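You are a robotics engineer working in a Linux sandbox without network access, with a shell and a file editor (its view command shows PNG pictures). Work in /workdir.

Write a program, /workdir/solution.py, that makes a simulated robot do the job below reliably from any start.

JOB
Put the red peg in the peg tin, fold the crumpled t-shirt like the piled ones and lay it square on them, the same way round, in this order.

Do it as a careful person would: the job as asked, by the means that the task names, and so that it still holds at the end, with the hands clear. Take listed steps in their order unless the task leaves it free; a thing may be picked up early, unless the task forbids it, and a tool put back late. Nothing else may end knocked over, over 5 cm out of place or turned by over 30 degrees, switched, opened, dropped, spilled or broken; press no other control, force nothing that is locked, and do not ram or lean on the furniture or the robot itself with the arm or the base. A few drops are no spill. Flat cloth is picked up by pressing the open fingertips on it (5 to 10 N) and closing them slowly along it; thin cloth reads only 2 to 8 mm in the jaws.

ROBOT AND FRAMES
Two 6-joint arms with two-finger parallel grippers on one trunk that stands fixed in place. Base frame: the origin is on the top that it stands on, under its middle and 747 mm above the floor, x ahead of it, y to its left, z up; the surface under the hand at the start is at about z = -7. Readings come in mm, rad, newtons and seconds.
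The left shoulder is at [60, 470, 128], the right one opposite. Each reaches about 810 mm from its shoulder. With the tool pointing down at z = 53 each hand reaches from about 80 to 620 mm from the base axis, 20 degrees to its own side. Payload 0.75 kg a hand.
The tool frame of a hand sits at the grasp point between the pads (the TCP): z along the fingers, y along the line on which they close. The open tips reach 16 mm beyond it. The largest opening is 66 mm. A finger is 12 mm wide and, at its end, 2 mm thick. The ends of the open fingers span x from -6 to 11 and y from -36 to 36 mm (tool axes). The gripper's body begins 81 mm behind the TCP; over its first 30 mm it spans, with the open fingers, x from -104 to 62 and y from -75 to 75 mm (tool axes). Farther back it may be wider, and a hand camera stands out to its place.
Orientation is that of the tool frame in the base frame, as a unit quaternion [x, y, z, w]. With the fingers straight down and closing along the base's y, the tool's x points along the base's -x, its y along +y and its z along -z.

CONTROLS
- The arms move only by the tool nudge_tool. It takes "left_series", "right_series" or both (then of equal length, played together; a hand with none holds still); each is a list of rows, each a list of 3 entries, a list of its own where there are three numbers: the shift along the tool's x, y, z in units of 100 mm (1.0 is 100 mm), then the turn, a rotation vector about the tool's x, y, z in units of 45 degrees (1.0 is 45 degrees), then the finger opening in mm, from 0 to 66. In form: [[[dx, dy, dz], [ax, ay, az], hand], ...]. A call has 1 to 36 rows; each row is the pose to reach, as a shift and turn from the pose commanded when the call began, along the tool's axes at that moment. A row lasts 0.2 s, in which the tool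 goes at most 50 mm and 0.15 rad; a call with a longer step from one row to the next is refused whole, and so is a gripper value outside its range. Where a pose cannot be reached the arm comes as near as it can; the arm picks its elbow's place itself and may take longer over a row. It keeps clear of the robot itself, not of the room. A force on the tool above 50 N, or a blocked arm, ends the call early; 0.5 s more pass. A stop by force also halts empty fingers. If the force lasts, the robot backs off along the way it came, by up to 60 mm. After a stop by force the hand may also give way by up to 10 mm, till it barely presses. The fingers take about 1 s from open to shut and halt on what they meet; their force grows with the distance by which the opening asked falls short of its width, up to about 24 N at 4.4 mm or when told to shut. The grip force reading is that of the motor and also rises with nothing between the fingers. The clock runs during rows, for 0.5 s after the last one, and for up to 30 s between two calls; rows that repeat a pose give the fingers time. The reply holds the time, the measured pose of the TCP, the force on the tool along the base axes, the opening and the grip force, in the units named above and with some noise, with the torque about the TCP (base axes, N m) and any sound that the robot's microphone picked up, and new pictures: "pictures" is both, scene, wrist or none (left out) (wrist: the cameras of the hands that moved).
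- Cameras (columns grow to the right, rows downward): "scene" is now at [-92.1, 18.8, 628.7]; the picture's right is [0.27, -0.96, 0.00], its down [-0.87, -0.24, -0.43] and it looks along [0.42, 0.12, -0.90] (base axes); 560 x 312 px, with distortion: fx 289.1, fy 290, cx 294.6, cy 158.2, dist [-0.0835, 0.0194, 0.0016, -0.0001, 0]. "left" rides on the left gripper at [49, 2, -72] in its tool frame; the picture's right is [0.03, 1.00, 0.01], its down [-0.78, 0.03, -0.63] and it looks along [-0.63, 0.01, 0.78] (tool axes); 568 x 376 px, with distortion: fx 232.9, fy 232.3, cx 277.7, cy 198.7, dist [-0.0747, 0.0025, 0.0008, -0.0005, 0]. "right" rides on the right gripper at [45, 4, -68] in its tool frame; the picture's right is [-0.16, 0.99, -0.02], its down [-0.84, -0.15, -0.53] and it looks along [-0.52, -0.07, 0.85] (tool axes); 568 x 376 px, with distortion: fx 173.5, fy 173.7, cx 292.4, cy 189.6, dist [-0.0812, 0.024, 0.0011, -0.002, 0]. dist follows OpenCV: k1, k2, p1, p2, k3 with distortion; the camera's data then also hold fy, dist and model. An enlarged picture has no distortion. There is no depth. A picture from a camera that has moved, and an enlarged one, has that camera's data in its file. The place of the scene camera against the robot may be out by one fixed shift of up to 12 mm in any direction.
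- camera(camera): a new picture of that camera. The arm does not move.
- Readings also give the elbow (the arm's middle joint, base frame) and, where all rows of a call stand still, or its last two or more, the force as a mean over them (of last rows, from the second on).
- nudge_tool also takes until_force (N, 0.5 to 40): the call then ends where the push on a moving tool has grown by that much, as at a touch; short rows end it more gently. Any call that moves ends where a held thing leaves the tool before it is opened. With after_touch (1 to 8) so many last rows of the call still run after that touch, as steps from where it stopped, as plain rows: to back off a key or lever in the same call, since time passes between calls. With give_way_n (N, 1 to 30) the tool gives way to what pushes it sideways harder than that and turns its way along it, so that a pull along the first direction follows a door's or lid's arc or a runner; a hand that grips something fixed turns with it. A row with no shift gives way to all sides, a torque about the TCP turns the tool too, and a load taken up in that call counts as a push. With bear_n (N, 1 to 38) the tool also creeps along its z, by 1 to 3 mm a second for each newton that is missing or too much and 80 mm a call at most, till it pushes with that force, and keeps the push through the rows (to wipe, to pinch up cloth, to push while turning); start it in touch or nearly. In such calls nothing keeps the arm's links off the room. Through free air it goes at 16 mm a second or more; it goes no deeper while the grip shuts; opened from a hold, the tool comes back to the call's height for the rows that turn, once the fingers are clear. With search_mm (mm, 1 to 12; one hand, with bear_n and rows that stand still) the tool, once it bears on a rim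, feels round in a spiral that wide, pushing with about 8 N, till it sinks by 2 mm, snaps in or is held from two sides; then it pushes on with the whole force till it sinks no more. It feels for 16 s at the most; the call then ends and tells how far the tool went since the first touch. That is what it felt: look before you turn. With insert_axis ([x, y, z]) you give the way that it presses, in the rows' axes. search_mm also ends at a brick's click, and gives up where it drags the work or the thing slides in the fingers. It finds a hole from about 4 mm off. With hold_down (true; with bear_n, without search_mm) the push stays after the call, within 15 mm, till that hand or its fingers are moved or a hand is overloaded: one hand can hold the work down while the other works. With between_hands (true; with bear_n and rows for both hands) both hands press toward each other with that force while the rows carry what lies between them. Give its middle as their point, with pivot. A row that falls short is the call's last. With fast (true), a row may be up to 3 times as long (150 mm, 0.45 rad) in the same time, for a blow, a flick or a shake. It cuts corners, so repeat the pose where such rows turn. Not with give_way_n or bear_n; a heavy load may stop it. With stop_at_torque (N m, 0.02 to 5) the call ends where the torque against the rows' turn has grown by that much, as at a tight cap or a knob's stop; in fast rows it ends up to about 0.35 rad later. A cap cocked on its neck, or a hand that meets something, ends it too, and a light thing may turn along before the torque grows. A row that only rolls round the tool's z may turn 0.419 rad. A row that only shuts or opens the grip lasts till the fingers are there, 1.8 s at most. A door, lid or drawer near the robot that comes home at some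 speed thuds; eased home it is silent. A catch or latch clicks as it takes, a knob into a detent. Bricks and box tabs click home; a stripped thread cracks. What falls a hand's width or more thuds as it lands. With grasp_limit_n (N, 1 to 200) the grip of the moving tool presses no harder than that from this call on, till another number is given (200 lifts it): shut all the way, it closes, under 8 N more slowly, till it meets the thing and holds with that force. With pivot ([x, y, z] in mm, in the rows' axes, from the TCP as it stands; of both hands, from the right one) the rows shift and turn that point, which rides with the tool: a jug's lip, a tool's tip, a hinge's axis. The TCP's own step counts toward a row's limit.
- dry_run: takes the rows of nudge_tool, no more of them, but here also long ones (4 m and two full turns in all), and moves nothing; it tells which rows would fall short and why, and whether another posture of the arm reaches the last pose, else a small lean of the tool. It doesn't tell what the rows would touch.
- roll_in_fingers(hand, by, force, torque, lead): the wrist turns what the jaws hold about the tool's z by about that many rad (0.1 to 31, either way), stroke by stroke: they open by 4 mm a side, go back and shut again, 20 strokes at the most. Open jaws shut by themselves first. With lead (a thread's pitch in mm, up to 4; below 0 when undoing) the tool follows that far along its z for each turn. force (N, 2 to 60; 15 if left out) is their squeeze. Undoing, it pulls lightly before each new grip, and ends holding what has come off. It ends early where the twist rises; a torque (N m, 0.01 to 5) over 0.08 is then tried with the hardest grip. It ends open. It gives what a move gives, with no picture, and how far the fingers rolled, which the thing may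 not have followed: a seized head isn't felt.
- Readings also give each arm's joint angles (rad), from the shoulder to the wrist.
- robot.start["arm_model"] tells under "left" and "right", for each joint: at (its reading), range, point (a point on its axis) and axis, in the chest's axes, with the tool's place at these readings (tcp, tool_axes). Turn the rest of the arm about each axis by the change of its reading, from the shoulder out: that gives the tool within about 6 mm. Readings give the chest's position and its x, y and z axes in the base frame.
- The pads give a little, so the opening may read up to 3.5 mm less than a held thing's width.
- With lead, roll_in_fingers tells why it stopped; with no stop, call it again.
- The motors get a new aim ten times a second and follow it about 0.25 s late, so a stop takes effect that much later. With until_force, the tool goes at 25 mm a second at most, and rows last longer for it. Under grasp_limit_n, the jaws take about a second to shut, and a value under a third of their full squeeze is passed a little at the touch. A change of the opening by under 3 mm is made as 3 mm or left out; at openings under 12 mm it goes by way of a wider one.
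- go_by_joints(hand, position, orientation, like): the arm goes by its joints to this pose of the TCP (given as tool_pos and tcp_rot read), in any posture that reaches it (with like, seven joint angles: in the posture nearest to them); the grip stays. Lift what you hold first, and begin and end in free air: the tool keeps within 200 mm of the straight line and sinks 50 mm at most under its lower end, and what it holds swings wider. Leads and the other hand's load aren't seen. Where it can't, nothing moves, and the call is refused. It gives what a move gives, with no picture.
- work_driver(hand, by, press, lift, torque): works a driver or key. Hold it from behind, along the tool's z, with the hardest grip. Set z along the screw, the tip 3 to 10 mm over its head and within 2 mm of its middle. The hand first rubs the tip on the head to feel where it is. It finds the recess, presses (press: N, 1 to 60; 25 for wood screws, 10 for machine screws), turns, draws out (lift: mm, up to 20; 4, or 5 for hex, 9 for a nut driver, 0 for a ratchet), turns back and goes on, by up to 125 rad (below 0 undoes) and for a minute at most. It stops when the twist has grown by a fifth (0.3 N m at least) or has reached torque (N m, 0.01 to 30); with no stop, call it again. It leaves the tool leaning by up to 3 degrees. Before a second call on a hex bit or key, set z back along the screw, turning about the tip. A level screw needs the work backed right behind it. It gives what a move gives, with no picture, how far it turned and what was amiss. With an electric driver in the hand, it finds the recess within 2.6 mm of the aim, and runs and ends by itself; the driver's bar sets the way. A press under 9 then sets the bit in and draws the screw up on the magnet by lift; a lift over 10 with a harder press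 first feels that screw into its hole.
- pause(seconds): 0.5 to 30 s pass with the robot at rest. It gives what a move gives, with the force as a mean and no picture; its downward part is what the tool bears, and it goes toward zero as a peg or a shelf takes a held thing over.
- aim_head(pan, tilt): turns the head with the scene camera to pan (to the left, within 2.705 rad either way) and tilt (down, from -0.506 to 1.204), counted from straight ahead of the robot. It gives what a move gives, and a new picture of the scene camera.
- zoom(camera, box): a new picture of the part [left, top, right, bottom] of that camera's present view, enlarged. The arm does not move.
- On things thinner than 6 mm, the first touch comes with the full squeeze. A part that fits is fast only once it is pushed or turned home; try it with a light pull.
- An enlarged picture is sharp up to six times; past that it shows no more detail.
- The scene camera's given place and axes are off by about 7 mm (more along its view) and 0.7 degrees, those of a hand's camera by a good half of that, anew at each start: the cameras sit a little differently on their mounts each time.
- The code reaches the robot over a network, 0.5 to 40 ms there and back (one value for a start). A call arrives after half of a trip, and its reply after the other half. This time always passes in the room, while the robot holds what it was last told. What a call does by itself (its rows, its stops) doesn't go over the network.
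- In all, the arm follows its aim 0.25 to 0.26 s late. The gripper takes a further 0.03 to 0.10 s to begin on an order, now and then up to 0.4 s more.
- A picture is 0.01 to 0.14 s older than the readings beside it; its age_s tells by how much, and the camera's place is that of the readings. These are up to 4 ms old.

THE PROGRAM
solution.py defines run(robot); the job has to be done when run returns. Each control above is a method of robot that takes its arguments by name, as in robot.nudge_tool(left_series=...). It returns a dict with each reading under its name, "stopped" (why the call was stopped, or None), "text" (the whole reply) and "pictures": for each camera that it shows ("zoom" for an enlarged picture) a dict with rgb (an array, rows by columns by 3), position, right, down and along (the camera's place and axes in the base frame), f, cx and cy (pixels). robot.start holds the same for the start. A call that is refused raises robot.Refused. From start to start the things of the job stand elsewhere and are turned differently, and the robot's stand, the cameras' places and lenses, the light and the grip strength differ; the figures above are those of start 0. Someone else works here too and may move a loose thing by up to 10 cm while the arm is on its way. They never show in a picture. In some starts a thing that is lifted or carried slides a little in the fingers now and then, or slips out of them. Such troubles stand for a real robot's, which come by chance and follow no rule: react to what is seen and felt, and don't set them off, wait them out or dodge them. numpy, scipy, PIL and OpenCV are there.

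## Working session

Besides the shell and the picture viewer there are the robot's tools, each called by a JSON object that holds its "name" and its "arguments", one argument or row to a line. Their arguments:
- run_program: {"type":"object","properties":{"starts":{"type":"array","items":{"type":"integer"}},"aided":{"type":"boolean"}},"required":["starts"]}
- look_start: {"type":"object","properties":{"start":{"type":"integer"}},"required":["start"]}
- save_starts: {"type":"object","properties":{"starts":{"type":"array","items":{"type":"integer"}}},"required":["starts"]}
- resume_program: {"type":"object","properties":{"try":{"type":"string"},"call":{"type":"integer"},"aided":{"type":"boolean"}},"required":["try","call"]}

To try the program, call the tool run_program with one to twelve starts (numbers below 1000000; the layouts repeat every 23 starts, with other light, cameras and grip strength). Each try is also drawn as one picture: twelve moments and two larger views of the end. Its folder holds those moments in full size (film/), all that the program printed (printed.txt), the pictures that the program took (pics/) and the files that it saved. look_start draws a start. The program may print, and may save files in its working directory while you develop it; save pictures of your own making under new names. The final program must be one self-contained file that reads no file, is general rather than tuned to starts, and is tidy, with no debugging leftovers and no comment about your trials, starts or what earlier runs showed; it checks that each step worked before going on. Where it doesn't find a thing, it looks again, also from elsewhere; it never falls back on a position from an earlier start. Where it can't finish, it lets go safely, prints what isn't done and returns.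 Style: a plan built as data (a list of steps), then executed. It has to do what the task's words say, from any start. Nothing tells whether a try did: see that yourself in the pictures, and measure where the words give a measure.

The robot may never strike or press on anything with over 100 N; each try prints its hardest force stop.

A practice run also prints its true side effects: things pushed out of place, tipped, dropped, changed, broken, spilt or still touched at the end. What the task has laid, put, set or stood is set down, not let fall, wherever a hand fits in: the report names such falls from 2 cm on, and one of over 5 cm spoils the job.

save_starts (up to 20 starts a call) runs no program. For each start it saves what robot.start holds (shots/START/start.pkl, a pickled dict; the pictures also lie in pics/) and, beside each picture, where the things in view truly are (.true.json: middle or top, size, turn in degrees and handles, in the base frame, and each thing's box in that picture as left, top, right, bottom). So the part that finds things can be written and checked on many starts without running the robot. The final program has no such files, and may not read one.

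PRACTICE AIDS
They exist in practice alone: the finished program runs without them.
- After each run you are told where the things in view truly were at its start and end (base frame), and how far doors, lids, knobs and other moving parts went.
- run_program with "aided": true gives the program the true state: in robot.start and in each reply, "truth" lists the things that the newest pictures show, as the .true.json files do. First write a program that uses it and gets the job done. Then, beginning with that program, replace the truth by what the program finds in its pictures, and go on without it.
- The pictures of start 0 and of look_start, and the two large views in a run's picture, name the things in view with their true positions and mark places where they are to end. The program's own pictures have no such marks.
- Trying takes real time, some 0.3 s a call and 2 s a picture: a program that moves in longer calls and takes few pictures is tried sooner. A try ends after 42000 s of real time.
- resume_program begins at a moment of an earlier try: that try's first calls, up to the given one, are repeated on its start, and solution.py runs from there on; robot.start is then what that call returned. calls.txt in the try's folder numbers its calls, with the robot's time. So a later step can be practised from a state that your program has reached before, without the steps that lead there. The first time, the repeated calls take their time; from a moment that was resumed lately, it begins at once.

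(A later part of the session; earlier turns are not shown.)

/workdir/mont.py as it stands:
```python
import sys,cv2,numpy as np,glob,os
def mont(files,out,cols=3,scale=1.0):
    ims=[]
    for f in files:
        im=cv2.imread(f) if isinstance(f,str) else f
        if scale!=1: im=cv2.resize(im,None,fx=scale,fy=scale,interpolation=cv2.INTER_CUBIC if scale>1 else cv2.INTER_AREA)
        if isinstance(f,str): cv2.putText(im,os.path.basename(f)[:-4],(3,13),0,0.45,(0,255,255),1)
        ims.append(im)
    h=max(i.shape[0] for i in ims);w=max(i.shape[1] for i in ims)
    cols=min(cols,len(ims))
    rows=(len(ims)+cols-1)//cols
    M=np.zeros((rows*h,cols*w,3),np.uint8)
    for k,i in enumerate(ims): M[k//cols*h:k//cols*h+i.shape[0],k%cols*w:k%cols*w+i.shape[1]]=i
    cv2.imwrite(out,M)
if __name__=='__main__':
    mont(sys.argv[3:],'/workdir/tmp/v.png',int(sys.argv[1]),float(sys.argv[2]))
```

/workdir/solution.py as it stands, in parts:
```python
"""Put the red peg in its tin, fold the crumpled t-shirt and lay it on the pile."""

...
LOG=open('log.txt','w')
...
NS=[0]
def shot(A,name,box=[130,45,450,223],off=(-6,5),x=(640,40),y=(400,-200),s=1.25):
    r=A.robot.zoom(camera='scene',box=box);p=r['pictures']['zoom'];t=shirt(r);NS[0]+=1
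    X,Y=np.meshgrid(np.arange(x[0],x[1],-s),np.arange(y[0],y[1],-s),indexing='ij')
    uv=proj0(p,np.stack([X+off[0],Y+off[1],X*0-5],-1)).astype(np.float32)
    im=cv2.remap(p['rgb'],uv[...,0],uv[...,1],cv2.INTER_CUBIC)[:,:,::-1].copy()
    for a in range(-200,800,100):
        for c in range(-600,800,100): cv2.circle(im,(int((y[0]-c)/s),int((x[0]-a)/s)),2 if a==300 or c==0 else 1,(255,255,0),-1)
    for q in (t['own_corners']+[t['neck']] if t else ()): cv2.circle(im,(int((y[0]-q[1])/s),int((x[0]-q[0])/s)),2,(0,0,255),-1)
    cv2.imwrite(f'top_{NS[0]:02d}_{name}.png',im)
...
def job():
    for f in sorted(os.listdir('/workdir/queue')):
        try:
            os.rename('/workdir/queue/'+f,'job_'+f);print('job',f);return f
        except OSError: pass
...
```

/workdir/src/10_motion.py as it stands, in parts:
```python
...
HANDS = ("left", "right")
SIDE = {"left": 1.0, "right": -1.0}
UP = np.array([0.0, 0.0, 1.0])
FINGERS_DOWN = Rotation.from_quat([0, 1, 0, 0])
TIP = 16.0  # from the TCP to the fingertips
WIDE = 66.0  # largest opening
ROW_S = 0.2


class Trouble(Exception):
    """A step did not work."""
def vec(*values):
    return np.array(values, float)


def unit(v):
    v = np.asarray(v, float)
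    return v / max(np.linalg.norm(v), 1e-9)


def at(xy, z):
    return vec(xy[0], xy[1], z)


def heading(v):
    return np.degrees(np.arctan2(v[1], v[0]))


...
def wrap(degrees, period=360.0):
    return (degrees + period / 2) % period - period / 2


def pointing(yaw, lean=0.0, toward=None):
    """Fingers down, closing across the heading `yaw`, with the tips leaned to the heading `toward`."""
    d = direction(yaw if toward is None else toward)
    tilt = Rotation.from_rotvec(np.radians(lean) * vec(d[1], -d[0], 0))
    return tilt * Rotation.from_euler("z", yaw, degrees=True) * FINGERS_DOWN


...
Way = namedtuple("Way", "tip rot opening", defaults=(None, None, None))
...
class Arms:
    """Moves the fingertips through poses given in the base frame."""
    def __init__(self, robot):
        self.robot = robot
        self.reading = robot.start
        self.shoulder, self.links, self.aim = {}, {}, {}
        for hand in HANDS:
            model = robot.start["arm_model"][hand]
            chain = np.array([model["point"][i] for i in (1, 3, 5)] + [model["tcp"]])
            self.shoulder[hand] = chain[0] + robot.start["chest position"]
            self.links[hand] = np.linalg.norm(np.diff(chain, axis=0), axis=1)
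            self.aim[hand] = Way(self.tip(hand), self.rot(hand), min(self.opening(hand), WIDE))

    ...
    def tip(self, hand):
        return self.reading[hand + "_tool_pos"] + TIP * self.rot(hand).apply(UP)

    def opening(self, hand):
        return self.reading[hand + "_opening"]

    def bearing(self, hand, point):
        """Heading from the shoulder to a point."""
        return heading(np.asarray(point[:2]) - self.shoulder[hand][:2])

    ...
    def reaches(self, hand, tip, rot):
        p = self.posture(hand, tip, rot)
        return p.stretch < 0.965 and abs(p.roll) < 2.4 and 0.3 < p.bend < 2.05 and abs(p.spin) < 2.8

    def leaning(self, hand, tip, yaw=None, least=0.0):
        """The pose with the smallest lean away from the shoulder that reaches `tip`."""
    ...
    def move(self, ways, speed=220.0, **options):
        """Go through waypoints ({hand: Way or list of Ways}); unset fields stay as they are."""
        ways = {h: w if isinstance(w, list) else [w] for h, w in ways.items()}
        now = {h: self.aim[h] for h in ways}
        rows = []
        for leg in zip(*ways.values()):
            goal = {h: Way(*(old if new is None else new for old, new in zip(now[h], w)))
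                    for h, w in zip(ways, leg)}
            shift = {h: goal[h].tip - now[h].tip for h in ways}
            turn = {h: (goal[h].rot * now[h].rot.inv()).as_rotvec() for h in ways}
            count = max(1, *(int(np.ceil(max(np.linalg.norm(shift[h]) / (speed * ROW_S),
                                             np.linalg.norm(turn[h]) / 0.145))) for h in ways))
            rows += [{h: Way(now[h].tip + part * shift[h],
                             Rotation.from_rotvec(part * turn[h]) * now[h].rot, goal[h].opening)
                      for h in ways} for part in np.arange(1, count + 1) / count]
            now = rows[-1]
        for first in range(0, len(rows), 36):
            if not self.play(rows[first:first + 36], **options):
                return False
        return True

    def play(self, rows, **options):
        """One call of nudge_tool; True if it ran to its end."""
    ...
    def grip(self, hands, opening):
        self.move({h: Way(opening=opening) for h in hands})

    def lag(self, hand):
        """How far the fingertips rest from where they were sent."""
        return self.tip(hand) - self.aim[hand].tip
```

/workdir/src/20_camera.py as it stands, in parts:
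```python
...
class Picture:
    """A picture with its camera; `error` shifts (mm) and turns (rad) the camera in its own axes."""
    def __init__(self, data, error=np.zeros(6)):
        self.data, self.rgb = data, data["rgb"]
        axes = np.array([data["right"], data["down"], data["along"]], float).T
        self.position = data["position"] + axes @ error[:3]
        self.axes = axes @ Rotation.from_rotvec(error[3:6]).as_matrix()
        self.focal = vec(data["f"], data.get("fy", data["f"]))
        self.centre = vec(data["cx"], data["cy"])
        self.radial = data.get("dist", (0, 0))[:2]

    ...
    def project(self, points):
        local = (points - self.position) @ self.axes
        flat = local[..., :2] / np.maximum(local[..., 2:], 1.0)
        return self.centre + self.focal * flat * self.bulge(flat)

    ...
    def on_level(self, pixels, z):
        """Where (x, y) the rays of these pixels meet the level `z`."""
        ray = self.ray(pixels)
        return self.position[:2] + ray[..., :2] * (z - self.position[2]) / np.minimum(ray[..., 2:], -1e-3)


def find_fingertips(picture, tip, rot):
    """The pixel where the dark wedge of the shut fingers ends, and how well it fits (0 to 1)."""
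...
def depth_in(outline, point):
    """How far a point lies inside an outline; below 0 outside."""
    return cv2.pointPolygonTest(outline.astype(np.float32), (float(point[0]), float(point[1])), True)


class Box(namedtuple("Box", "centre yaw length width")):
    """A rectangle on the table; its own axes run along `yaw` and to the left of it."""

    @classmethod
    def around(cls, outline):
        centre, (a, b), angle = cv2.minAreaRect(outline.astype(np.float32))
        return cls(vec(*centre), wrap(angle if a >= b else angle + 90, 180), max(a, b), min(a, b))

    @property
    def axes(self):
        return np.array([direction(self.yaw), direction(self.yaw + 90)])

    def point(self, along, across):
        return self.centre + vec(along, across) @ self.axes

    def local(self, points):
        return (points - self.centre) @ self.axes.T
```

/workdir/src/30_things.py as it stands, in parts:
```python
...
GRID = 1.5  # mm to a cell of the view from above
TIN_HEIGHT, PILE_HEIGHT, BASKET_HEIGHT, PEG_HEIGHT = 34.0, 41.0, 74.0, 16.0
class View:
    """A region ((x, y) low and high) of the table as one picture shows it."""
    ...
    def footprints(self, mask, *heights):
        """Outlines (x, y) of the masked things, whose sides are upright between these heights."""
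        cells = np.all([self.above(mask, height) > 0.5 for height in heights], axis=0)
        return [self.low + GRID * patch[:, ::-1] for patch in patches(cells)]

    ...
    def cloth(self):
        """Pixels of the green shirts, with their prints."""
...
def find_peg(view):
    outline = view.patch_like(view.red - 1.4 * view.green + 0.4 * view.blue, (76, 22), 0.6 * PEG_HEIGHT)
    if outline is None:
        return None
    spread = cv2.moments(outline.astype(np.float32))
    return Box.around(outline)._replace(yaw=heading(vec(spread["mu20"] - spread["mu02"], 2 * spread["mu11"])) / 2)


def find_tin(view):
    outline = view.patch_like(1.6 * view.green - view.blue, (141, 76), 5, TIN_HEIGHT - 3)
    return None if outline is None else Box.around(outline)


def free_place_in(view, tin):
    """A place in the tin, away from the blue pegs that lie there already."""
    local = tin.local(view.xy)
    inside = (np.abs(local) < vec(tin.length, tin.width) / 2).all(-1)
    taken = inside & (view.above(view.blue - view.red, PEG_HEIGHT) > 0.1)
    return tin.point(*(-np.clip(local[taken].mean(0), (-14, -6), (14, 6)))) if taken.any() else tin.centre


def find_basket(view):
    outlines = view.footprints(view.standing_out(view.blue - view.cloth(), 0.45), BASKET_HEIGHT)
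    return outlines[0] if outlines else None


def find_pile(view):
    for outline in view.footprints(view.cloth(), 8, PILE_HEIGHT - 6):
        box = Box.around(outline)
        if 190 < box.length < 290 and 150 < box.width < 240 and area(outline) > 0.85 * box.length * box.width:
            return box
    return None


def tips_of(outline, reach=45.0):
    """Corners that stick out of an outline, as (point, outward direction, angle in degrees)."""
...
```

```bash
cd /workdir; sed -i 's/(141, 76), 5, TIN_HEIGHT - 3)/(141, 76), 0, TIN_HEIGHT + 1)/' src/30_things.py
python3 - <<'EOF'
p='/workdir/src/10_motion.py';s=open(p).read()
s=s.replace('''        self.shoulder, self.links, self.aim = {}, {}, {}
''','''        self.shoulder, self.links, self.aim = {}, {}, {}
        self.offset = {hand: np.zeros(3) for hand in HANDS}
''')
s=s.replace('''        return self.reading[hand + "_tool_pos"] + TIP * self.rot(hand).apply(UP)
''','''        return self.reading[hand + "_tool_pos"] + TIP * self.rot(hand).apply(UP) + self.offset[hand]

    def correct(self, hand, shift):
        """Take note that the fingertips lie this far from where they are read."""
        self.offset[hand] = self.offset[hand] + shift
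        self.aim[hand] = self.aim[hand]._replace(tip=self.aim[hand].tip + shift)
''')
s=s.rstrip('\n')+'''

    def bear(self, hand, rows=7, slide=np.zeros(3), force=5.0):
        """Creep down until the hand presses with this force, sliding on the way if asked."""
        start = self.aim[hand]
        self.play([{hand: start._replace(tip=start.tip + slide * (i + 1) / rows)} for i in range(rows)],
                  bear_n=force, insert_axis=start.rot.inv().apply(-UP).tolist())
        lever = np.linalg.norm((self.tip(hand) - self.shoulder[hand])[:2])
        sunk = self.reading[hand + "_contact_force"][2] * (lever / SPRING_LEVER) ** 2
        self.aim[hand] = self.aim[hand]._replace(tip=at(self.aim[hand].tip, self.tip(hand)[2] - sunk))

'''
s=s.replace('ROW_S = 0.2\n','ROW_S = 0.2\nSPRING_LEVER = 540.0  # at this distance from the shoulder the arm gives 1 mm to a newton\n')
open(p,'w').write(s)
EOF
cat > src/40_job.py <<'EOF'

# ---------------------------------------------------------------- looking and handling

HEAD = (0.0, 1.19)  # pan and tilt that show the whole table
OTHER_HEADS = ((0.5, 1.1), (-0.5, 1.1), (0.0, 0.9))
TABLE = ((-140, -380), (590, 380))
PEG_REGION = ((20, -380), (520, 240))
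BASKET_REGION = ((150, 150), (590, 650))
SIGHTINGS = {"left": ((500, 170), (380, 60), (230, -15), (210, 190)),
             "right": ((500, -200), (360, -60), (230, 15), (150, -230))}
BARE_SPOTS = ((450, 150), (500, 200), (400, 50), (320, -20), (370, 230))


class Job:
    """What the robot knows of the room, and the moves that the steps share."""

    def __init__(self, robot):
        self.robot, self.arms = robot, Arms(robot)
        self.camera_error = np.zeros(6)
        self.head = self.overview = None
        self.table = -5.0
        self.tin = self.pile = self.basket = self.lane = None

    def turn_head(self, head):
        if head != self.head:
            self.head = head
            self.overview = self.robot.aim_head(pan=head[0], tilt=head[1])["pictures"]["scene"]

    def picture_of(self, points):
        """An enlarged picture that takes in these points."""
        pixels = Picture(self.overview, self.camera_error).project(np.array(points, float))
        low, high, whole = pixels.min(0), pixels.max(0), vec(*self.overview["rgb"].shape[1::-1])
        size = whole * np.clip(((high - low) / whole).max(), 1 / 6, 0.99)
        corner = np.clip((low + high - size) / 2, 0, whole - size - 0.01)
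        zoom = self.robot.zoom(camera="scene", box=np.r_[corner, corner + size].tolist())
        return Picture(zoom["pictures"]["zoom"], self.camera_error)

    def view(self, region, head=HEAD):
        self.turn_head(head)
        xs, ys = zip(*region)
        return View(self.picture_of([(x, y, self.table + 10) for x in xs for y in ys]), region, self.table)

    def seek(self, name, find, region):
        """Find a thing in a region; failing that, look again with the hands away and the head turned."""
        thing = find(self.view(region))
        for head in (HEAD,) + OTHER_HEADS:
            if thing is None:
                self.park()
                thing = find(self.view(TABLE, head))
        if thing is None:
            raise Trouble(f"cannot see {name}")
        return thing

    def above(self, xy, height):
        return at(xy, self.table + height)

    def park(self, hands=HANDS):
        """Raise the hands and take them to the sides, out of the view."""
        arms = self.arms
        arms.move({h: [arms.leaning(h, at(arms.aim[h].tip, max(arms.aim[h].tip[2], 150))),
                       arms.leaning(h, (300, SIDE[h] * 440, 190))] for h in hands})

    def hover(self, ways, height, clearance=60.0):
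        """Bring the fingertips down to `height` over the given poses, making up for the arms' lag."""
        arms = self.arms
        if not arms.move({h: [w._replace(tip=w.tip + (height + clearance) * UP), Way(w.tip + (height + 10) * UP)]
                          for h, w in ways.items()}):
            raise Trouble("a hand did not get to its place")
        arms.move({h: Way(w.tip + height * UP - arms.lag(h)) for h, w in ways.items()})

    def pinch(self, ways):
        """Press the open fingertips on the cloth at these poses and shut them."""
        self.hover(ways, 10)
        for hand in ways:
            self.arms.bear(hand)
        self.arms.grip(ways, 0)
        self.check_hold(ways)

    def check_hold(self, hands, least=0.6):
        for hand in hands:
            if self.arms.opening(hand) < least:
                raise Trouble(f"the {hand} hand has no hold")

    def carry(self, ways, **options):
        """Move with something in the hands and check that it is still there."""
        arrived = self.arms.move(ways, **options)
        self.check_hold(ways)
        if not arrived:
            raise Trouble("a move was cut short")


def around(xy, reach):
    return xy - reach, xy + reach


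# ---------------------------------------------------------------- steps: getting ready

def calibrate(job):
    """Sight the shut fingertips to learn how far camera and arms are out, then feel for the table."""
    arms, sights = job.arms, []
    job.turn_head(HEAD)
    arms.grip(HANDS, 0)
    job.park()
    for hand, spots in SIGHTINGS.items():
        for i, spot in enumerate(spots):
            sight = at(spot, 120) - job.overview["position"]
            slant = np.degrees(np.arccos(-unit(sight)[2]))
            rot = pointing(heading(sight) - SIDE[hand] * 20 * (i % 2), max(54 - slant, 0), heading(sight) + 180)
            arms.move({hand: Way(at(spot, 120), rot)})
            tip = arms.tip(hand)
            picture = job.picture_of([tip + (x, y, 0) for x in (-55, 55) for y in (-55, 55)])
            pixel, fit = find_fingertips(picture, tip, arms.rot(hand))
            if fit > 0.5:
                sights.append((HANDS.index(hand), tip, picture.data, pixel))
        job.park([hand])

    def misses(x):
        return np.array([Picture(data, x[:6]).on_level(pixel, tip[2]) - tip[:2] - x[6:].reshape(2, 2)[k]
                         for k, tip, data, pixel in sights]).reshape(-1, 2)

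    usual = vec(9, 9, 11, 0.012, 0.012, 0.012, 4, 2, 4, 2)
    error = least_squares(lambda x: np.r_[misses(x).ravel() / 2, x / usual], 0 * usual, x_scale=usual, loss="soft_l1").x
    if (np.linalg.norm(misses(error), axis=1) < 6).sum() < 5:
        raise Trouble("the fingertips were not seen clearly")
    job.camera_error = error[:6]
    for hand, shift in zip(HANDS, error[6:].reshape(2, 2)):
        arms.correct(hand, at(shift, 0))

    view = job.view(TABLE)
    things = view.footprints(view.cloth(), 0) + [box.outline for box in (find_peg(view), find_tin(view)) if box]
    job.basket = find_basket(job.view(BASKET_REGION))
    things += [job.basket] if job.basket is not None else []
    spot = min(BARE_SPOTS, key=lambda xy: max((depth_in(thing, xy) for thing in things), default=0))
    job.hover({"left": Way(job.above(spot, 0), pointing(arms.bearing("left", spot)))}, 20, 110)
    arms.bear("left", rows=16)
    if abs(arms.tip("left")[2] - job.table) > 17:
        raise Trouble("the table was not felt where it should be")
    job.table = arms.tip("left")[2]
    job.park(["left"])


# ---------------------------------------------------------------- steps: the peg

def peg_holds(job, peg, place):
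    """A hand and its orientations to take the peg and to lay it lengthwise in the tin."""
    tilts = sorted(((lean, cant) for lean in range(0, 41, 5) for cant in range(-20, 21, 5)),
                   key=lambda tilt: tilt[0] + 3 * abs(tilt[1]))
    for lean, cant in tilts:
        for hand in ("right", "left"):
            def rots(xy, axis):
                yaws = sorted((axis, axis + 180), key=lambda yaw: abs(wrap(yaw - job.arms.bearing(hand, xy) / 2)))
                poses = [turn(yaw) * Rotation.from_euler("x", cant, degrees=True) * pointing(0, lean) for yaw in yaws]
                return [rot for rot in poses if all(job.arms.reaches(hand, job.above(xy, z), rot) for z in (0, 150))]

            take, lay = rots(peg.centre, peg.yaw), rots(place, job.tin.yaw)
            if take and lay:
                return hand, take[0], lay[0]
    raise Trouble("the red peg is out of reach")


def stow_peg(job):
    """Set the red peg down in the tin."""
    arms = job.arms
    if peg_is_stowed(job):
        return
    peg = job.seek("the red peg", find_peg, PEG_REGION)
    hand, take, lay = peg_holds(job, peg, job.tin.centre)
    arms.move({hand: Way(job.above(peg.centre, 150), take, 46)})
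    again = find_peg(job.view(around(peg.centre, 150)))
    if again and np.linalg.norm(again.centre - peg.centre) > 20:
        raise Trouble("the red peg has moved")
    job.hover({hand: Way(job.above(peg.centre, 0))}, 24, 20)
    arms.bear(hand, rows=11, force=3)
    if arms.tip(hand)[2] > job.table + PEG_HEIGHT - 2:
        raise Trouble("the fingers came down on something")
    arms.grip([hand], 0)
    job.check_hold([hand], 8)
    grasp_height = arms.tip(hand)[2] - job.table
    job.carry({hand: [Way(job.above(peg.centre, 110)), Way(job.above(job.tin.centre, 150), lay)]})

    view = job.view(around(job.tin.centre, 170))
    job.tin = find_tin(view) or job.tin
    place = job.above(free_place_in(view, job.tin), grasp_height)
    job.hover({hand: Way(place)}, TIN_HEIGHT + 8, 30)
    arms.bear(hand, rows=16, force=2)
    arms.grip([hand], arms.opening(hand) + 10)
    arms.move({hand: Way(arms.aim[hand].tip + 80 * UP)})
    job.park([hand])
    if not peg_is_stowed(job):
        raise Trouble("the red peg is not in the tin")


def peg_is_stowed(job):
    job.tin = job.seek("the peg tin", find_tin, PEG_REGION)
    peg = find_peg(job.view(around(job.tin.centre, 110)))
    return peg is not None and depth_in(job.tin.outline, peg.centre) > 8

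EOF
python3 - <<'EOF'
p='/workdir/src/10_motion.py';s=open(p).read()
s=s.replace('''def pointing(''','''def turn(yaw):
    return Rotation.from_euler("z", yaw, degrees=True)


def pointing(''').replace('tilt * Rotation.from_euler("z", yaw, degrees=True) * FINGERS_DOWN','tilt * turn(yaw) * FINGERS_DOWN')
s=s.replace('turn = {h: (goal','twist = {h: (goal').replace('np.linalg.norm(turn[h])','np.linalg.norm(twist[h])').replace('part * turn[h]','part * twist[h]')
open(p,'w').write(s)
p='/workdir/src/20_camera.py';s=open(p).read()
s=s.replace('''    def point(self, along, across):''','''    @property
    def outline(self):
        return self.centre + vec((1, 1), (-1, 1), (-1, -1), (1, -1)) * (self.length / 2, self.width / 2) @ self.axes

    def point(self, along, across):''')
open(p,'w').write(s)
EOF
cat > dev/dbg.py <<'EOF'

import os,time,pickle,glob,traceback
np.set_printoptions(precision=1,suppress=True,linewidth=200)
T0=time.time();LOG=open('log.txt','w');TRUTH={};NCALL=[0];REC=[];JOB=[None];NS=[0]
START=int(os.getcwd().split('start')[-1].split('_')[0])
def log(*a): print(*a,file=LOG,flush=True)
class Spy:
    def __init__(s,r):
        s.r=r;s.Refused=r.Refused;s.start=r.start;s.note(r.start)
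    def note(s,r):
        for t in r.get('truth',[]):
            if 'centre' in t: TRUTH[t['name']+('2' if t['name'].startswith('folded') and t['centre'][2]<16 else '')]=t
    def __getattr__(s,n):
        def f(**k):
            r=getattr(s.r,n)(**k);NCALL[0]+=1;s.note(r);J=JOB[0]
            if n in('nudge_tool','go_by_joints') and J:
                hs=[h for h in HANDS if h+'_series' in k or k.get('hand')==h];old=J.arms.reading;J.arms.reading=r
                ex=[l[:110] for l in r['text'].split('\n') if not l.startswith(('left_','right_','chest','head','t:','left joints','right joints','stops so'))]
                st=[f.name for f in traceback.extract_stack()[:-1] if f.name not in('play','move','<module>','run','go','_run_code','_run_module_code','run_path','_run_module_as_main')]
                log(f"#{NCALL[0]} t={r['t']}",'>'.join(st[-2:]),*[f"{h[0]}{J.arms.tip(h).round().astype(int)} o{r[h+'_opening']} F{np.round(r[h+'_contact_force']).astype(int)}" for h in hs],ex or '');J.arms.reading=old
            return r
        return f
def shirt(): return TRUTH.get('green t-shirt')
def tshirt(msg=''):
    t=shirt()
    if t: log('   shirt',msg,np.array(t['own_corners']+[t['neck']]).astype(int).tolist(),t['lies_open'],t['top_z'])
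def keep(name,obj):
    NS[0]+=1;pickle.dump((obj,dict(TRUTH),state(JOB[0])),open(f'k_{NS[0]:02d}_{name}.pkl','wb'))
def top(v,name,z=3,lines=(),pts=()):
    im=v.above(v.picture.rgb[:,:,::-1],z).astype('uint8');px=lambda q:np.round((np.asarray(q)[...,:2]-v.low)/GRID).astype('int32')[...,::-1]
    for a in range(-100,700,100):
        for c in range(-400,500,100): cv2.circle(im,px(vec(a,c)).tolist(),2 if a==300 or c==0 else 1,(255,255,0),-1)
    t=shirt()
    for q in (t['own_corners']+[t['neck']] if t else ()): cv2.circle(im,px(q).tolist(),2,(0,0,255),-1)
    for l in lines: cv2.polylines(im,[px(l)],True,(0,255,255),1)
    for q in pts: cv2.circle(im,px(q).tolist(),3,(255,0,255),1)
    keep(name,(v.picture.data,(v.low,v.xy[-1,-1]+1)));cv2.imwrite(f'top_{NS[0]:02d}_{name}.png',im[::-1,::-1]);tshirt(name)
def state(J):
    A=J.arms
    return ({k:(('Box',tuple(v)) if isinstance(v,Box) else v) for k,v in J.__dict__.items() if k not in('robot','arms')},{h:tuple(w) for h,w in A.aim.items()},A.offset,{k:v for k,v in A.reading.items() if k not in('pictures','truth')},NCALL[0])
def mark(J,name):
    J.arms.reading=J.robot.pause(seconds=0.5);r=J.arms.reading
    pickle.dump(state(J),open('/workdir/aims/s%d_%.0f_%d.pkl'%(START,r['t']*10,time.time()*1000),'wb'));log(f'== {name}: resume at call {NCALL[0]} t={r["t"]} real={time.time()-T0:.0f}')
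def begin(robot):
    robot=Spy(robot);r=robot.start
    if 'arm_model' not in r: r['arm_model']=pickle.load(open('/workdir/shots/0/start.pkl','rb'))['arm_model']
    J=JOB[0]=Job(robot)
    for f in sorted(glob.glob('/workdir/aims/s%d_*'%START),key=os.path.getmtime) if r['t']>0 else ():
        d,aim,off,q,n=pickle.load(open(f,'rb'))
        if abs(q['t']-r['t'])<0.35 and all(np.abs(np.array(q[h+'_tool_pos'])-r[h+'_tool_pos']).max()<1.5 for h in HANDS):
            J.__dict__.update({k:(Box(*v[1]) if isinstance(v,tuple) and len(v)==2 and isinstance(v[0],str) else v) for k,v in d.items()});J.arms.aim={h:Way(*w) for h,w in aim.items()};J.arms.offset=off;NCALL[0]=n;log('restored',n)
    return J
def go(J,*steps):
    for s in steps:
        try: s(J)
        except Trouble as e:
            print('TROUBLE',s.__name__,e);log('TROUBLE',s.__name__,e);mark(J,'trouble');return False
        mark(J,s.__name__)
    return True
EOF
cat > dev/f1.py <<'EOF'
def hang(job):
    arms=job.arms
    view=job.view(TABLE);job.pile=find_pile(view)
    heap=[o for o in view.footprints(view.cloth(),8) if depth_in(o,job.pile.centre)<0][0];c=heap.mean(0)
    tip=max(tips_of(heap),key=lambda t:np.linalg.norm(t.point-c)+20*t.outward@unit(vec(350,0)-c))
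    p=tip.point-25*tip.outward;top(view,'heap',pts=[p],lines=[job.pile.outline,job.tin.outline])
    job.pinch({'left':Way(job.above(p,0),pointing(heading(tip.outward)),40)})
    job.carry({'left':[Way(job.above(p+(20,0),150)),Way(vec(300,120,350),pointing(-55,45)),Way(vec(415,80,590),pointing(-30,85))]})
    job.turn_head((0.1,0.9))
    def snap(n):
        t=arms.tip('left');P=job.picture_of([t+(x,y,z) for x in(-80,80) for y in(-150,150) for z in(-500,-300)]);keep(n,P.data);cv2.imwrite(f'z_{NS[0]:02d}_{n}.png',P.rgb[:,:,::-1]);tshirt(n)
    snap('hang');job.robot.pause(seconds=0.6);snap('hang');job.robot.pause(seconds=0.6);snap('hang')
def trail(job):
    job.carry({'left':[Way(vec(415,100,470),pointing(-30,75)),Way(vec(500,100,330),pointing(-30,55))]})
    top(job.view(((150,-120),(600,320))),'trail')
def run(robot):
    J=begin(robot);go(J,calibrate,stow_peg,hang,trail)
EOF
echo 'cat src/[0-8]*.py dev/dbg.py dev/$1.py > solution.py; python3 -m py_compile solution.py' > mk.sh; sh mk.sh f1
```

```text
(no output)
```

{"name": "run_program", "arguments": {
  "starts": [0,1,4,6,9,12,13,16,18,19],
  "aided": true
}}

```text
start 0: the program ran to its end; ended at 83 s after 65 calls; force stops 0; side effects: ft shirt is still touched; picture: runs/038_start0/film.png
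truly, at the start (base frame, mm): red peg middle [97.0, -36.0, 1.0], turned 22.0 degrees; peg tin top [259.0, -184.0, -3.0], turned -94.0 degrees; green t-shirt middle [123.0, 217.0, 18.0], its own corners (two of the hem, then the upper outer ends) [[137.0, 205.0, -6.0], [124.0, 270.0, -6.0], [116.0, 312.0, -2.0], [160.0, 126.0, -6.0]], the middle of its top edge [161.0, 325.0, -6.0], 24% lying open; blue peg middle [279.0, -161.0, 5.0], turned -94.0 degrees; peg tin middle [259.0, -184.0, 10.0], turned -94.0 degrees; washing basket middle [462.0, 547.0, 30.0], turned 11.0 degrees; folded green t-shirt middle [36.0, -235.0, 24.0], turned -93.0 degrees; folded green t-shirt middle [47.0, -231.0, 3.0], turned -95.0 degrees
truly, at the end (base frame, mm): red peg middle [244.0, -205.0, 4.0], turned 96.0 degrees; peg tin top [259.0, -184.0, -3.0], turned -94.0 degrees; green t-shirt middle [458.0, 125.0, 111.0], its own corners (two of the hem, then the upper outer ends) [[536.0, 95.0, 44.0], [324.0, 68.0, -5.0], [402.0, 168.0, -6.0], [506.0, 111.0, 309.0]], the middle of its top edge [522.0, 104.0, 109.0], 21% lying open; peg tin middle [259.0, -184.0, 10.0], turned -94.0 degrees; blue peg middle [280.0, -161.0, 5.0], turned -92.0 degrees; folded green t-shirt middle [36.0, -235.0, 24.0], turned -93.0 degrees; folded green t-shirt middle [47.0, -231.0, 3.0], turned -95.0 degrees

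start 1: the program ran to its end; ended at 90 s after 65 calls; force stops 0; side effects: ft shirt is still touched; picture: runs/038_start1/film.png
truly, at the start (base frame, mm): red peg middle [273.0, 63.0, 6.0], turned -23.0 degrees; peg tin top [337.0, -160.0, 1.0], turned -117.0 degrees; green t-shirt middle [82.0, 176.0, 23.0], its own corners (two of the hem, then the upper outer ends) [[96.0, 164.0, -1.0], [84.0, 230.0, -1.0], [77.0, 271.0, 3.0], [118.0, 84.0, -1.0]], the middle of its top edge [122.0, 284.0, -1.0], 24% lying open; blue peg middle [366.0, -145.0, 9.0], turned -117.0 degrees; peg tin middle [337.0, -160.0, 14.0], turned -117.0 degrees; folded green t-shirt middle [8.0, -235.0, 29.0], turned -95.0 degrees; folded green t-shirt middle [18.0, -234.0, 8.0], turned -98.0 degrees; washing basket middle [464.0, 498.0, 31.0], turned 42.0 degrees
truly, at the end (base frame, mm): red peg middle [325.0, -170.0, 9.0], turned -112.0 degrees; peg tin top [337.0, -160.0, 1.0], turned -117.0 degrees; green t-shirt middle [454.0, 118.0, 115.0], its own corners (two of the hem, then the upper outer ends) [[535.0, 101.0, 49.0], [367.0, 32.0, -1.0], [388.0, 179.0, -1.0], [497.0, 112.0, 313.0]], the middle of its top edge [520.0, 109.0, 114.0], 22% lying open; peg tin middle [337.0, -160.0, 14.0], turned -117.0 degrees; blue peg middle [366.0, -145.0, 9.0], turned -117.0 degrees; folded green t-shirt middle [8.0, -235.0, 29.0], turned -95.0 degrees; folded green t-shirt middle [18.0, -234.0, 8.0], turned -98.0 degrees

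start 4: the program ran to its end; ended at 85 s after 65 calls; force stops 0; side effects: ft shirt is still touched; picture: runs/038_start4/film.png
truly, at the start (base frame, mm): red peg middle [286.0, 109.0, 3.0], turned 86.0 degrees; peg tin top [311.0, -159.0, -1.0], turned -94.0 degrees; green t-shirt middle [151.0, 206.0, 20.0], its own corners (two of the hem, then the upper outer ends) [[170.0, 207.0, -4.0], [116.0, 246.0, -4.0], [82.0, 271.0, 0.0], [240.0, 164.0, -4.0]], the middle of its top edge [105.0, 311.0, -4.0], 24% lying open; blue peg middle [332.0, -136.0, 8.0], turned -94.0 degrees; peg tin middle [311.0, -159.0, 13.0], turned -94.0 degrees; washing basket middle [414.0, 529.0, 30.0], turned 35.0 degrees; folded green t-shirt middle [35.0, -241.0, 26.0], turned -91.0 degrees; folded green t-shirt middle [45.0, -239.0, 5.0], turned -93.0 degrees
truly, at the end (base frame, mm): red peg middle [310.0, -185.0, 8.0], turned 88.0 degrees; peg tin top [311.0, -159.0, -1.0], turned -94.0 degrees; green t-shirt middle [451.0, 131.0, 104.0], its own corners (two of the hem, then the upper outer ends) [[534.0, 142.0, 34.0], [386.0, 44.0, -4.0], [354.0, 179.0, -4.0], [493.0, 112.0, 298.0]], the middle of its top edge [504.0, 145.0, 99.0], 21% lying open; peg tin middle [311.0, -159.0, 13.0], turned -94.0 degrees; blue peg middle [333.0, -136.0, 8.0], turned -93.0 degrees; folded green t-shirt middle [35.0, -241.0, 26.0], turned -91.0 degrees; folded green t-shirt middle [45.0, -239.0, 5.0], turned -93.0 degrees

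start 6: the program ran to its end; ended at 84 s after 65 calls; force stops 0; side effects: ft shirt is still touched; picture: runs/038_start6/film.png
truly, at the start (base frame, mm): red peg middle [101.0, 33.0, 4.0], turned -149.0 degrees; peg tin top [231.0, -192.0, 1.0], turned -62.0 degrees; green t-shirt middle [137.0, 202.0, 22.0], its own corners (two of the hem, then the upper outer ends) [[155.0, 204.0, -2.0], [99.0, 240.0, -2.0], [63.0, 262.0, 2.0], [229.0, 167.0, -2.0]], the middle of its top edge [84.0, 304.0, -2.0], 24% lying open; washing basket middle [375.0, 583.0, 32.0], turned 6.0 degrees; peg tin middle [231.0, -192.0, 15.0], turned -62.0 degrees; blue peg middle [235.0, -159.0, 9.0], turned -62.0 degrees
truly, at the end (base frame, mm): red peg middle [259.0, -218.0, 9.0], turned -44.0 degrees; peg tin top [231.0, -192.0, 1.0], turned -62.0 degrees; green t-shirt middle [449.0, 120.0, 107.0], its own corners (two of the hem, then the upper outer ends) [[530.0, 165.0, 42.0], [448.0, 55.0, -2.0], [319.0, 124.0, -2.0], [504.0, 118.0, 311.0]], the middle of its top edge [494.0, 159.0, 102.0], 19% lying open; peg tin middle [231.0, -192.0, 15.0], turned -62.0 degrees; blue peg middle [236.0, -159.0, 9.0], turned -61.0 degrees; folded green t-shirt middle [-1.0, -191.0, 28.0], turned -85.0 degrees; folded green t-shirt middle [10.0, -185.0, 7.0], turned -87.0 degrees

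start 9: the program ran to its end; ended at 56 s after 39 calls; force stops 0; side effects: ft peg red is still touched; picture: runs/038_start9/film.png
truly, at the start (base frame, mm): red peg middle [252.0, 42.0, 6.0], turned -20.0 degrees; peg tin top [318.0, -135.0, 3.0], turned -61.0 degrees; green t-shirt middle [198.0, 171.0, 24.0], its own corners (two of the hem, then the upper outer ends) [[216.0, 168.0, 0.0], [170.0, 217.0, 0.0], [141.0, 247.0, 4.0], [279.0, 114.0, -1.0]], the middle of its top edge [171.0, 283.0, 0.0], 24% lying open; blue peg middle [322.0, -102.0, 10.0], turned -61.0 degrees; peg tin middle [318.0, -135.0, 16.0], turned -61.0 degrees; washing basket middle [497.0, 622.0, 32.0], turned 2.0 degrees; folded green t-shirt middle [57.0, -188.0, 30.0], turned -90.0 degrees; folded green t-shirt middle [67.0, -184.0, 9.0], turned -92.0 degrees
truly, at the end (base frame, mm): red peg middle [295.0, -45.0, 129.0], turned 51.0 degrees; peg tin top [318.0, -135.0, 3.0], turned -61.0 degrees; green t-shirt middle [198.0, 171.0, 24.0], its own corners (two of the hem, then the upper outer ends) [[216.0, 168.0, 0.0], [170.0, 217.0, 0.0], [141.0, 247.0, 4.0], [279.0, 114.0, -1.0]], the middle of its top edge [171.0, 283.0, 0.0], 24% lying open; blue peg middle [322.0, -102.0, 10.0], turned -61.0 degrees; peg tin middle [318.0, -135.0, 16.0], turned -61.0 degrees; folded green t-shirt middle [57.0, -188.0, 30.0], turned -90.0 degrees; folded green t-shirt middle [67.0, -184.0, 9.0], turned -92.0 degrees; washing basket middle [497.0, 622.0, 32.0], turned 2.0 degrees
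TROUBLE stow_peg a move was cut short

start 12: the program ran to its end; ended at 87 s after 65 calls; force stops 0; side effects: ft shirt is still touched; picture: runs/038_start12/film.png
truly, at the start (base frame, mm): red peg middle [110.0, 3.0, 6.0], turned 65.0 degrees; peg tin top [325.0, -128.0, 3.0], turned -77.0 degrees; green t-shirt middle [135.0, 174.0, 24.0], its own corners (two of the hem, then the upper outer ends) [[151.0, 166.0, 0.0], [125.0, 227.0, 0.0], [108.0, 265.0, 4.0], [191.0, 93.0, 0.0]], the middle of its top edge [149.0, 288.0, 0.0], 24% lying open; blue peg middle [339.0, -97.0, 10.0], turned -77.0 degrees; peg tin middle [325.0, -128.0, 15.0], turned -77.0 degrees; folded green t-shirt middle [32.0, -235.0, 30.0], turned -97.0 degrees; folded green t-shirt middle [42.0, -234.0, 9.0], turned -100.0 degrees; washing basket middle [495.0, 568.0, 34.0], turned 11.0 degrees
truly, at the end (base frame, mm): red peg middle [331.0, -144.0, 10.0], turned 105.0 degrees; peg tin top [325.0, -128.0, 3.0], turned -77.0 degrees; green t-shirt middle [453.0, 109.0, 108.0], its own corners (two of the hem, then the upper outer ends) [[542.0, 156.0, 42.0], [420.0, 40.0, 0.0], [330.0, 117.0, 0.0], [516.0, 113.0, 312.0]], the middle of its top edge [494.0, 168.0, 107.0], 20% lying open; peg tin middle [325.0, -128.0, 15.0], turned -77.0 degrees; folded green t-shirt middle [32.0, -235.0, 30.0], turned -97.0 degrees; folded green t-shirt middle [42.0, -234.0, 9.0], turned -100.0 degrees; blue peg middle [339.0, -97.0, 10.0], turned -77.0 degrees

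start 13: the program ran to its end; ended at 84 s after 65 calls; force stops 0; side effects: ft shirt is still touched; picture: runs/038_start13/film.png
truly, at the start (base frame, mm): red peg middle [318.0, -11.0, 6.0], turned -63.0 degrees; peg tin top [234.0, -275.0, 3.0], turned -106.0 degrees; green t-shirt middle [171.0, 163.0, 24.0], its own corners (two of the hem, then the upper outer ends) [[190.0, 162.0, 0.0], [142.0, 208.0, 0.0], [111.0, 237.0, 4.0], [254.0, 110.0, -1.0]], the middle of its top edge [140.0, 274.0, 0.0], 24% lying open; blue peg middle [259.0, -255.0, 11.0], turned -106.0 degrees; peg tin middle [234.0, -275.0, 17.0], turned -106.0 degrees; washing basket middle [459.0, 440.0, 32.0], turned -22.0 degrees; folded green t-shirt middle [-18.0, -229.0, 29.0], turned -91.0 degrees
truly, at the end (base frame, mm): red peg middle [231.0, -287.0, 11.0], turned -100.0 degrees; peg tin top [234.0, -275.0, 3.0], turned -106.0 degrees; green t-shirt middle [446.0, 102.0, 102.0], its own corners (two of the hem, then the upper outer ends) [[532.0, 128.0, 28.0], [385.0, 51.0, 0.0], [341.0, 67.0, -1.0], [505.0, 108.0, 300.0]], the middle of its top edge [478.0, 150.0, 95.0], 16% lying open; peg tin middle [234.0, -275.0, 17.0], turned -106.0 degrees; blue peg middle [260.0, -256.0, 11.0], turned -103.0 degrees; folded green t-shirt middle [-18.0, -229.0, 29.0], turned -91.0 degrees; folded green t-shirt middle [-5.0, -222.0, 8.0], turned -93.0 degrees

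start 16: the program ran to its end; ended at 90 s after 65 calls; force stops 0; side effects: ft shirt is still touched; picture: runs/038_start16/film.png
truly, at the start (base frame, mm): red peg middle [382.0, 118.0, 7.0], turned -147.0 degrees; peg tin top [323.0, -153.0, 3.0], turned -83.0 degrees; green t-shirt middle [172.0, 190.0, 24.0], its own corners (two of the hem, then the upper outer ends) [[190.0, 184.0, 0.0], [153.0, 240.0, 0.0], [129.0, 275.0, 4.0], [242.0, 120.0, 0.0]], the middle of its top edge [165.0, 305.0, 0.0], 24% lying open; blue peg middle [338.0, -128.0, 11.0], turned -83.0 degrees; peg tin middle [323.0, -153.0, 16.0], turned -83.0 degrees; folded green t-shirt middle [29.0, -180.0, 30.0], turned -97.0 degrees; folded green t-shirt middle [39.0, -180.0, 9.0], turned -100.0 degrees; washing basket middle [478.0, 528.0, 34.0], turned 3.0 degrees
truly, at the end (base frame, mm): red peg middle [325.0, -182.0, 11.0], turned -85.0 degrees; peg tin top [323.0, -153.0, 3.0], turned -83.0 degrees; green t-shirt middle [445.0, 118.0, 104.0], its own corners (two of the hem, then the upper outer ends) [[526.0, 162.0, 33.0], [433.0, 33.0, 0.0], [339.0, 119.0, 0.0], [497.0, 123.0, 306.0]], the middle of its top edge [484.0, 164.0, 97.0], 20% lying open; peg tin middle [323.0, -153.0, 16.0], turned -83.0 degrees; blue peg middle [338.0, -128.0, 11.0], turned -83.0 degrees; folded green t-shirt middle [29.0, -180.0, 30.0], turned -97.0 degrees; folded green t-shirt middle [39.0, -180.0, 9.0], turned -100.0 degrees

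start 18: the program ran to its end; ended at 85 s after 65 calls; force stops 0; side effects: ft shirt is still touched; picture: runs/038_start18/film.png
truly, at the start (base frame, mm): red peg middle [118.0, 27.0, -1.0], turned 6.0 degrees; peg tin top [384.0, -84.0, -5.0], turned -76.0 degrees; green t-shirt middle [117.0, 213.0, 16.0], its own corners (two of the hem, then the upper outer ends) [[133.0, 203.0, -8.0], [111.0, 266.0, -8.0], [97.0, 306.0, -4.0], [167.0, 128.0, -9.0]], the middle of its top edge [140.0, 326.0, -8.0], 24% lying open; blue peg middle [396.0, -55.0, 3.0], turned -76.0 degrees; peg tin middle [384.0, -84.0, 9.0], turned -76.0 degrees; folded green t-shirt middle [61.0, -244.0, 22.0], turned -88.0 degrees; washing basket middle [455.0, 585.0, 26.0], turned -23.0 degrees; folded green t-shirt middle [71.0, -240.0, 1.0], turned -91.0 degrees
truly, at the end (base frame, mm): red peg middle [381.0, -108.0, 3.0], turned 102.0 degrees; peg tin top [384.0, -84.0, -5.0], turned -76.0 degrees; green t-shirt middle [452.0, 112.0, 106.0], its own corners (two of the hem, then the upper outer ends) [[531.0, 151.0, 40.0], [430.0, 39.0, -8.0], [329.0, 132.0, -8.0], [511.0, 110.0, 309.0]], the middle of its top edge [500.0, 160.0, 109.0], 20% lying open; folded green t-shirt middle [61.0, -244.0, 22.0], turned -88.0 degrees; folded green t-shirt middle [71.0, -240.0, 1.0], turned -91.0 degrees; blue peg middle [397.0, -54.0, 3.0], turned -75.0 degrees; peg tin middle [384.0, -84.0, 9.0], turned -76.0 degrees

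start 19: the program ran to its end; ended at 82 s after 65 calls; force stops 0; side effects: ft shirt is still touched; picture: runs/038_start19/film.png
truly, at the start (base frame, mm): red peg middle [251.0, -32.0, 2.0], turned 99.0 degrees; peg tin top [304.0, -222.0, -2.0], turned -101.0 degrees; green t-shirt middle [50.0, 159.0, 19.0], its own corners (two of the hem, then the upper outer ends) [[69.0, 156.0, -5.0], [24.0, 206.0, -5.0], [-5.0, 236.0, -1.0], [130.0, 101.0, -6.0]], the middle of its top edge [26.0, 272.0, -5.0], 24% lying open; blue peg middle [328.0, -200.0, 6.0], turned -101.0 degrees; peg tin middle [304.0, -222.0, 12.0], turned -101.0 degrees; folded green t-shirt middle [0.0, -231.0, 25.0], turned -86.0 degrees; folded green t-shirt middle [10.0, -226.0, 4.0], turned -89.0 degrees
truly, at the end (base frame, mm): red peg middle [301.0, -233.0, 6.0], turned 85.0 degrees; peg tin top [304.0, -222.0, -2.0], turned -101.0 degrees; green t-shirt middle [452.0, 101.0, 102.0], its own corners (two of the hem, then the upper outer ends) [[534.0, 118.0, 28.0], [388.0, 46.0, -5.0], [335.0, 77.0, -5.0], [505.0, 103.0, 309.0]], the middle of its top edge [496.0, 142.0, 96.0], 16% lying open; peg tin middle [304.0, -222.0, 12.0], turned -101.0 degrees; blue peg middle [328.0, -200.0, 6.0], turned -101.0 degrees; folded green t-shirt middle [0.0, -231.0, 25.0], turned -86.0 degrees; folded green t-shirt middle [10.0, -226.0, 4.0], turned -89.0 degrees
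```

```bash
cd /workdir; tail -4 runs/038_start9/log.txt | cut -c1-300; sed -n '17,60p' runs/038_start6/log.txt | cut -c1-170; grep -h "shirt hang" runs/038_start*/log.txt | awk 'NR%3==0'; python3 mont.py 5 0.55 runs/038_start*/z_04*.png; cp tmp/v.png tmp/v2.png; python3 mont.py 5 1 runs/038_start*/top_05*.png
```

```text
#37 t=51.8 stow_peg>grip r[255  37  -2] o16.0 F[ -2 -10   9] 
#38 t=54.9 stow_peg>carry r[291 -51 122] o15.2 F[ 7 13  2] ['right hand out of reach, approached as far as the arm can: row 13 (row 13: joint 6 at its end (1 is at the sho']
TROUBLE stow_peg a move was cut short
== trouble: resume at call 39 t=55.9 real=51
== calibrate: resume at call 28 t=38.4 real=34
#32 t=42.0 stow_peg r[108  32 137] o45.9 F[ -1 -15  -3] 
#34 t=43.4 stow_peg>hover r[108  35  29] o45.9 F[1 1 3] 
#35 t=44.2 stow_peg>hover r[108  34  20] o45.9 F[2 2 4] 
#36 t=46.9 stow_peg>bear r[107  34   3] o45.1 F[ 0 -1  9] 
#37 t=48.2 stow_peg>grip r[104  38   2] o13.7 F[-2  2  5] 
#38 t=51.6 stow_peg>carry r[ 238 -191  150] o13.7 F[5 9 2] 
#40 t=52.9 stow_peg>hover r[ 240 -207   66] o13.7 F[0 2 3] 
#41 t=53.6 stow_peg>hover r[ 238 -210   45] o13.7 F[0 1 3] 
#42 t=57.4 stow_peg>bear r[ 238 -210   31] o13.7 F[0 2 4] 
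#43 t=58.3 stow_peg>grip r[ 238 -211   30] o23.7 F[2 3 2] 
#44 t=59.2 stow_peg r[ 236 -215  100] o23.7 F[ 0 -1 -5] 
#45 t=62.6 stow_peg>park r[ 300 -437  186] o23.7 F[-1  0 -5] 
== stow_peg: resume at call 48 t=64.0 real=60
   shirt heap [[155, 204, -2], [99, 240, -2], [63, 262, 2], [229, 167, -2], [84, 304, -2]] 0.24 70.0
#50 t=66.5 pinch>hover l[256 171  22] o40.0 F[ 3 -1  4] 
#51 t=67.2 pinch>hover l[252 173   6] o40.0 F[ 2 -1  4] 
#52 t=69.1 pinch>bear l[252 172  -1] o40.0 F[ 2 -1  8] 
#53 t=70.5 pinch>grip l[250 169  -1] o3.3 F[ 0 -2  8] 
#54 t=74.6 hang>carry l[411  78 580] o3.0 F[ -3  10 -12] 
   shirt hang [[451, 151, 300], [464, 20, 145], [345, 110, 129], [425, 93, 569], [436, 139, 351]] 0.13 602.0
   shirt hang [[445, 153, 299], [465, 27, 144], [340, 106, 129], [425, 93, 570], [432, 140, 351]] 0.13 602.0
   shirt hang [[437, 153, 298], [469, 32, 144], [332, 98, 130], [425, 94, 570], [425, 140, 350]] 0.13 602.0
== hang: resume at call 61 t=79.3 real=283
#62 t=81.4 trail>carry l[498 102 323] o3.0 F[-8  7 -6] 
   shirt trail [[532, 163, 42], [448, 55, -2], [319, 124, -2], [504, 118, 311], [494, 158, 102]] 0.19 346.0
== trail: resume at call 65 t=83.8 real=342
   shirt hang [[478, 61, 303], [350, 34, 143], [426, 135, 145], [430, 87, 577], [464, 69, 368]] 0.12 613.0
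   shirt hang [[467, 83, 305], [394, -1, 152], [401, 156, 147], [418, 90, 574], [453, 85, 370]] 0.14 614.0
   shirt hang [[469, 139, 308], [434, 9, 144], [333, 90, 136], [433, 80, 580], [427, 143, 360]] 0.13 610.0
   shirt hang [[487, 97, 292], [389, 40, 129], [351, 63, 128], [430, 87, 564], [419, 137, 349]] 0.12 601.0
   shirt hang [[442, 152, 290], [459, 21, 133], [340, 107, 125], [422, 96, 565], [428, 137, 348]] 0.13 601.0
   shirt hang [[452, 144, 303], [452, 13, 144], [338, 101, 135], [434, 84, 575], [434, 135, 360]] 0.13 607.0
   shirt hang [[476, 94, 293], [388, 34, 131], [344, 67, 132], [428, 82, 573], [427, 127, 352]] 0.1 609.0
   shirt hang [[488, 106, 292], [420, 6, 136], [376, 151, 130], [422, 82, 559], [459, 109, 356]] 0.13 599.0
   shirt hang [[437, 153, 298], [469, 32, 144], [332, 98, 130], [425, 94, 570], [425, 140, 350]] 0.13 602.0
```

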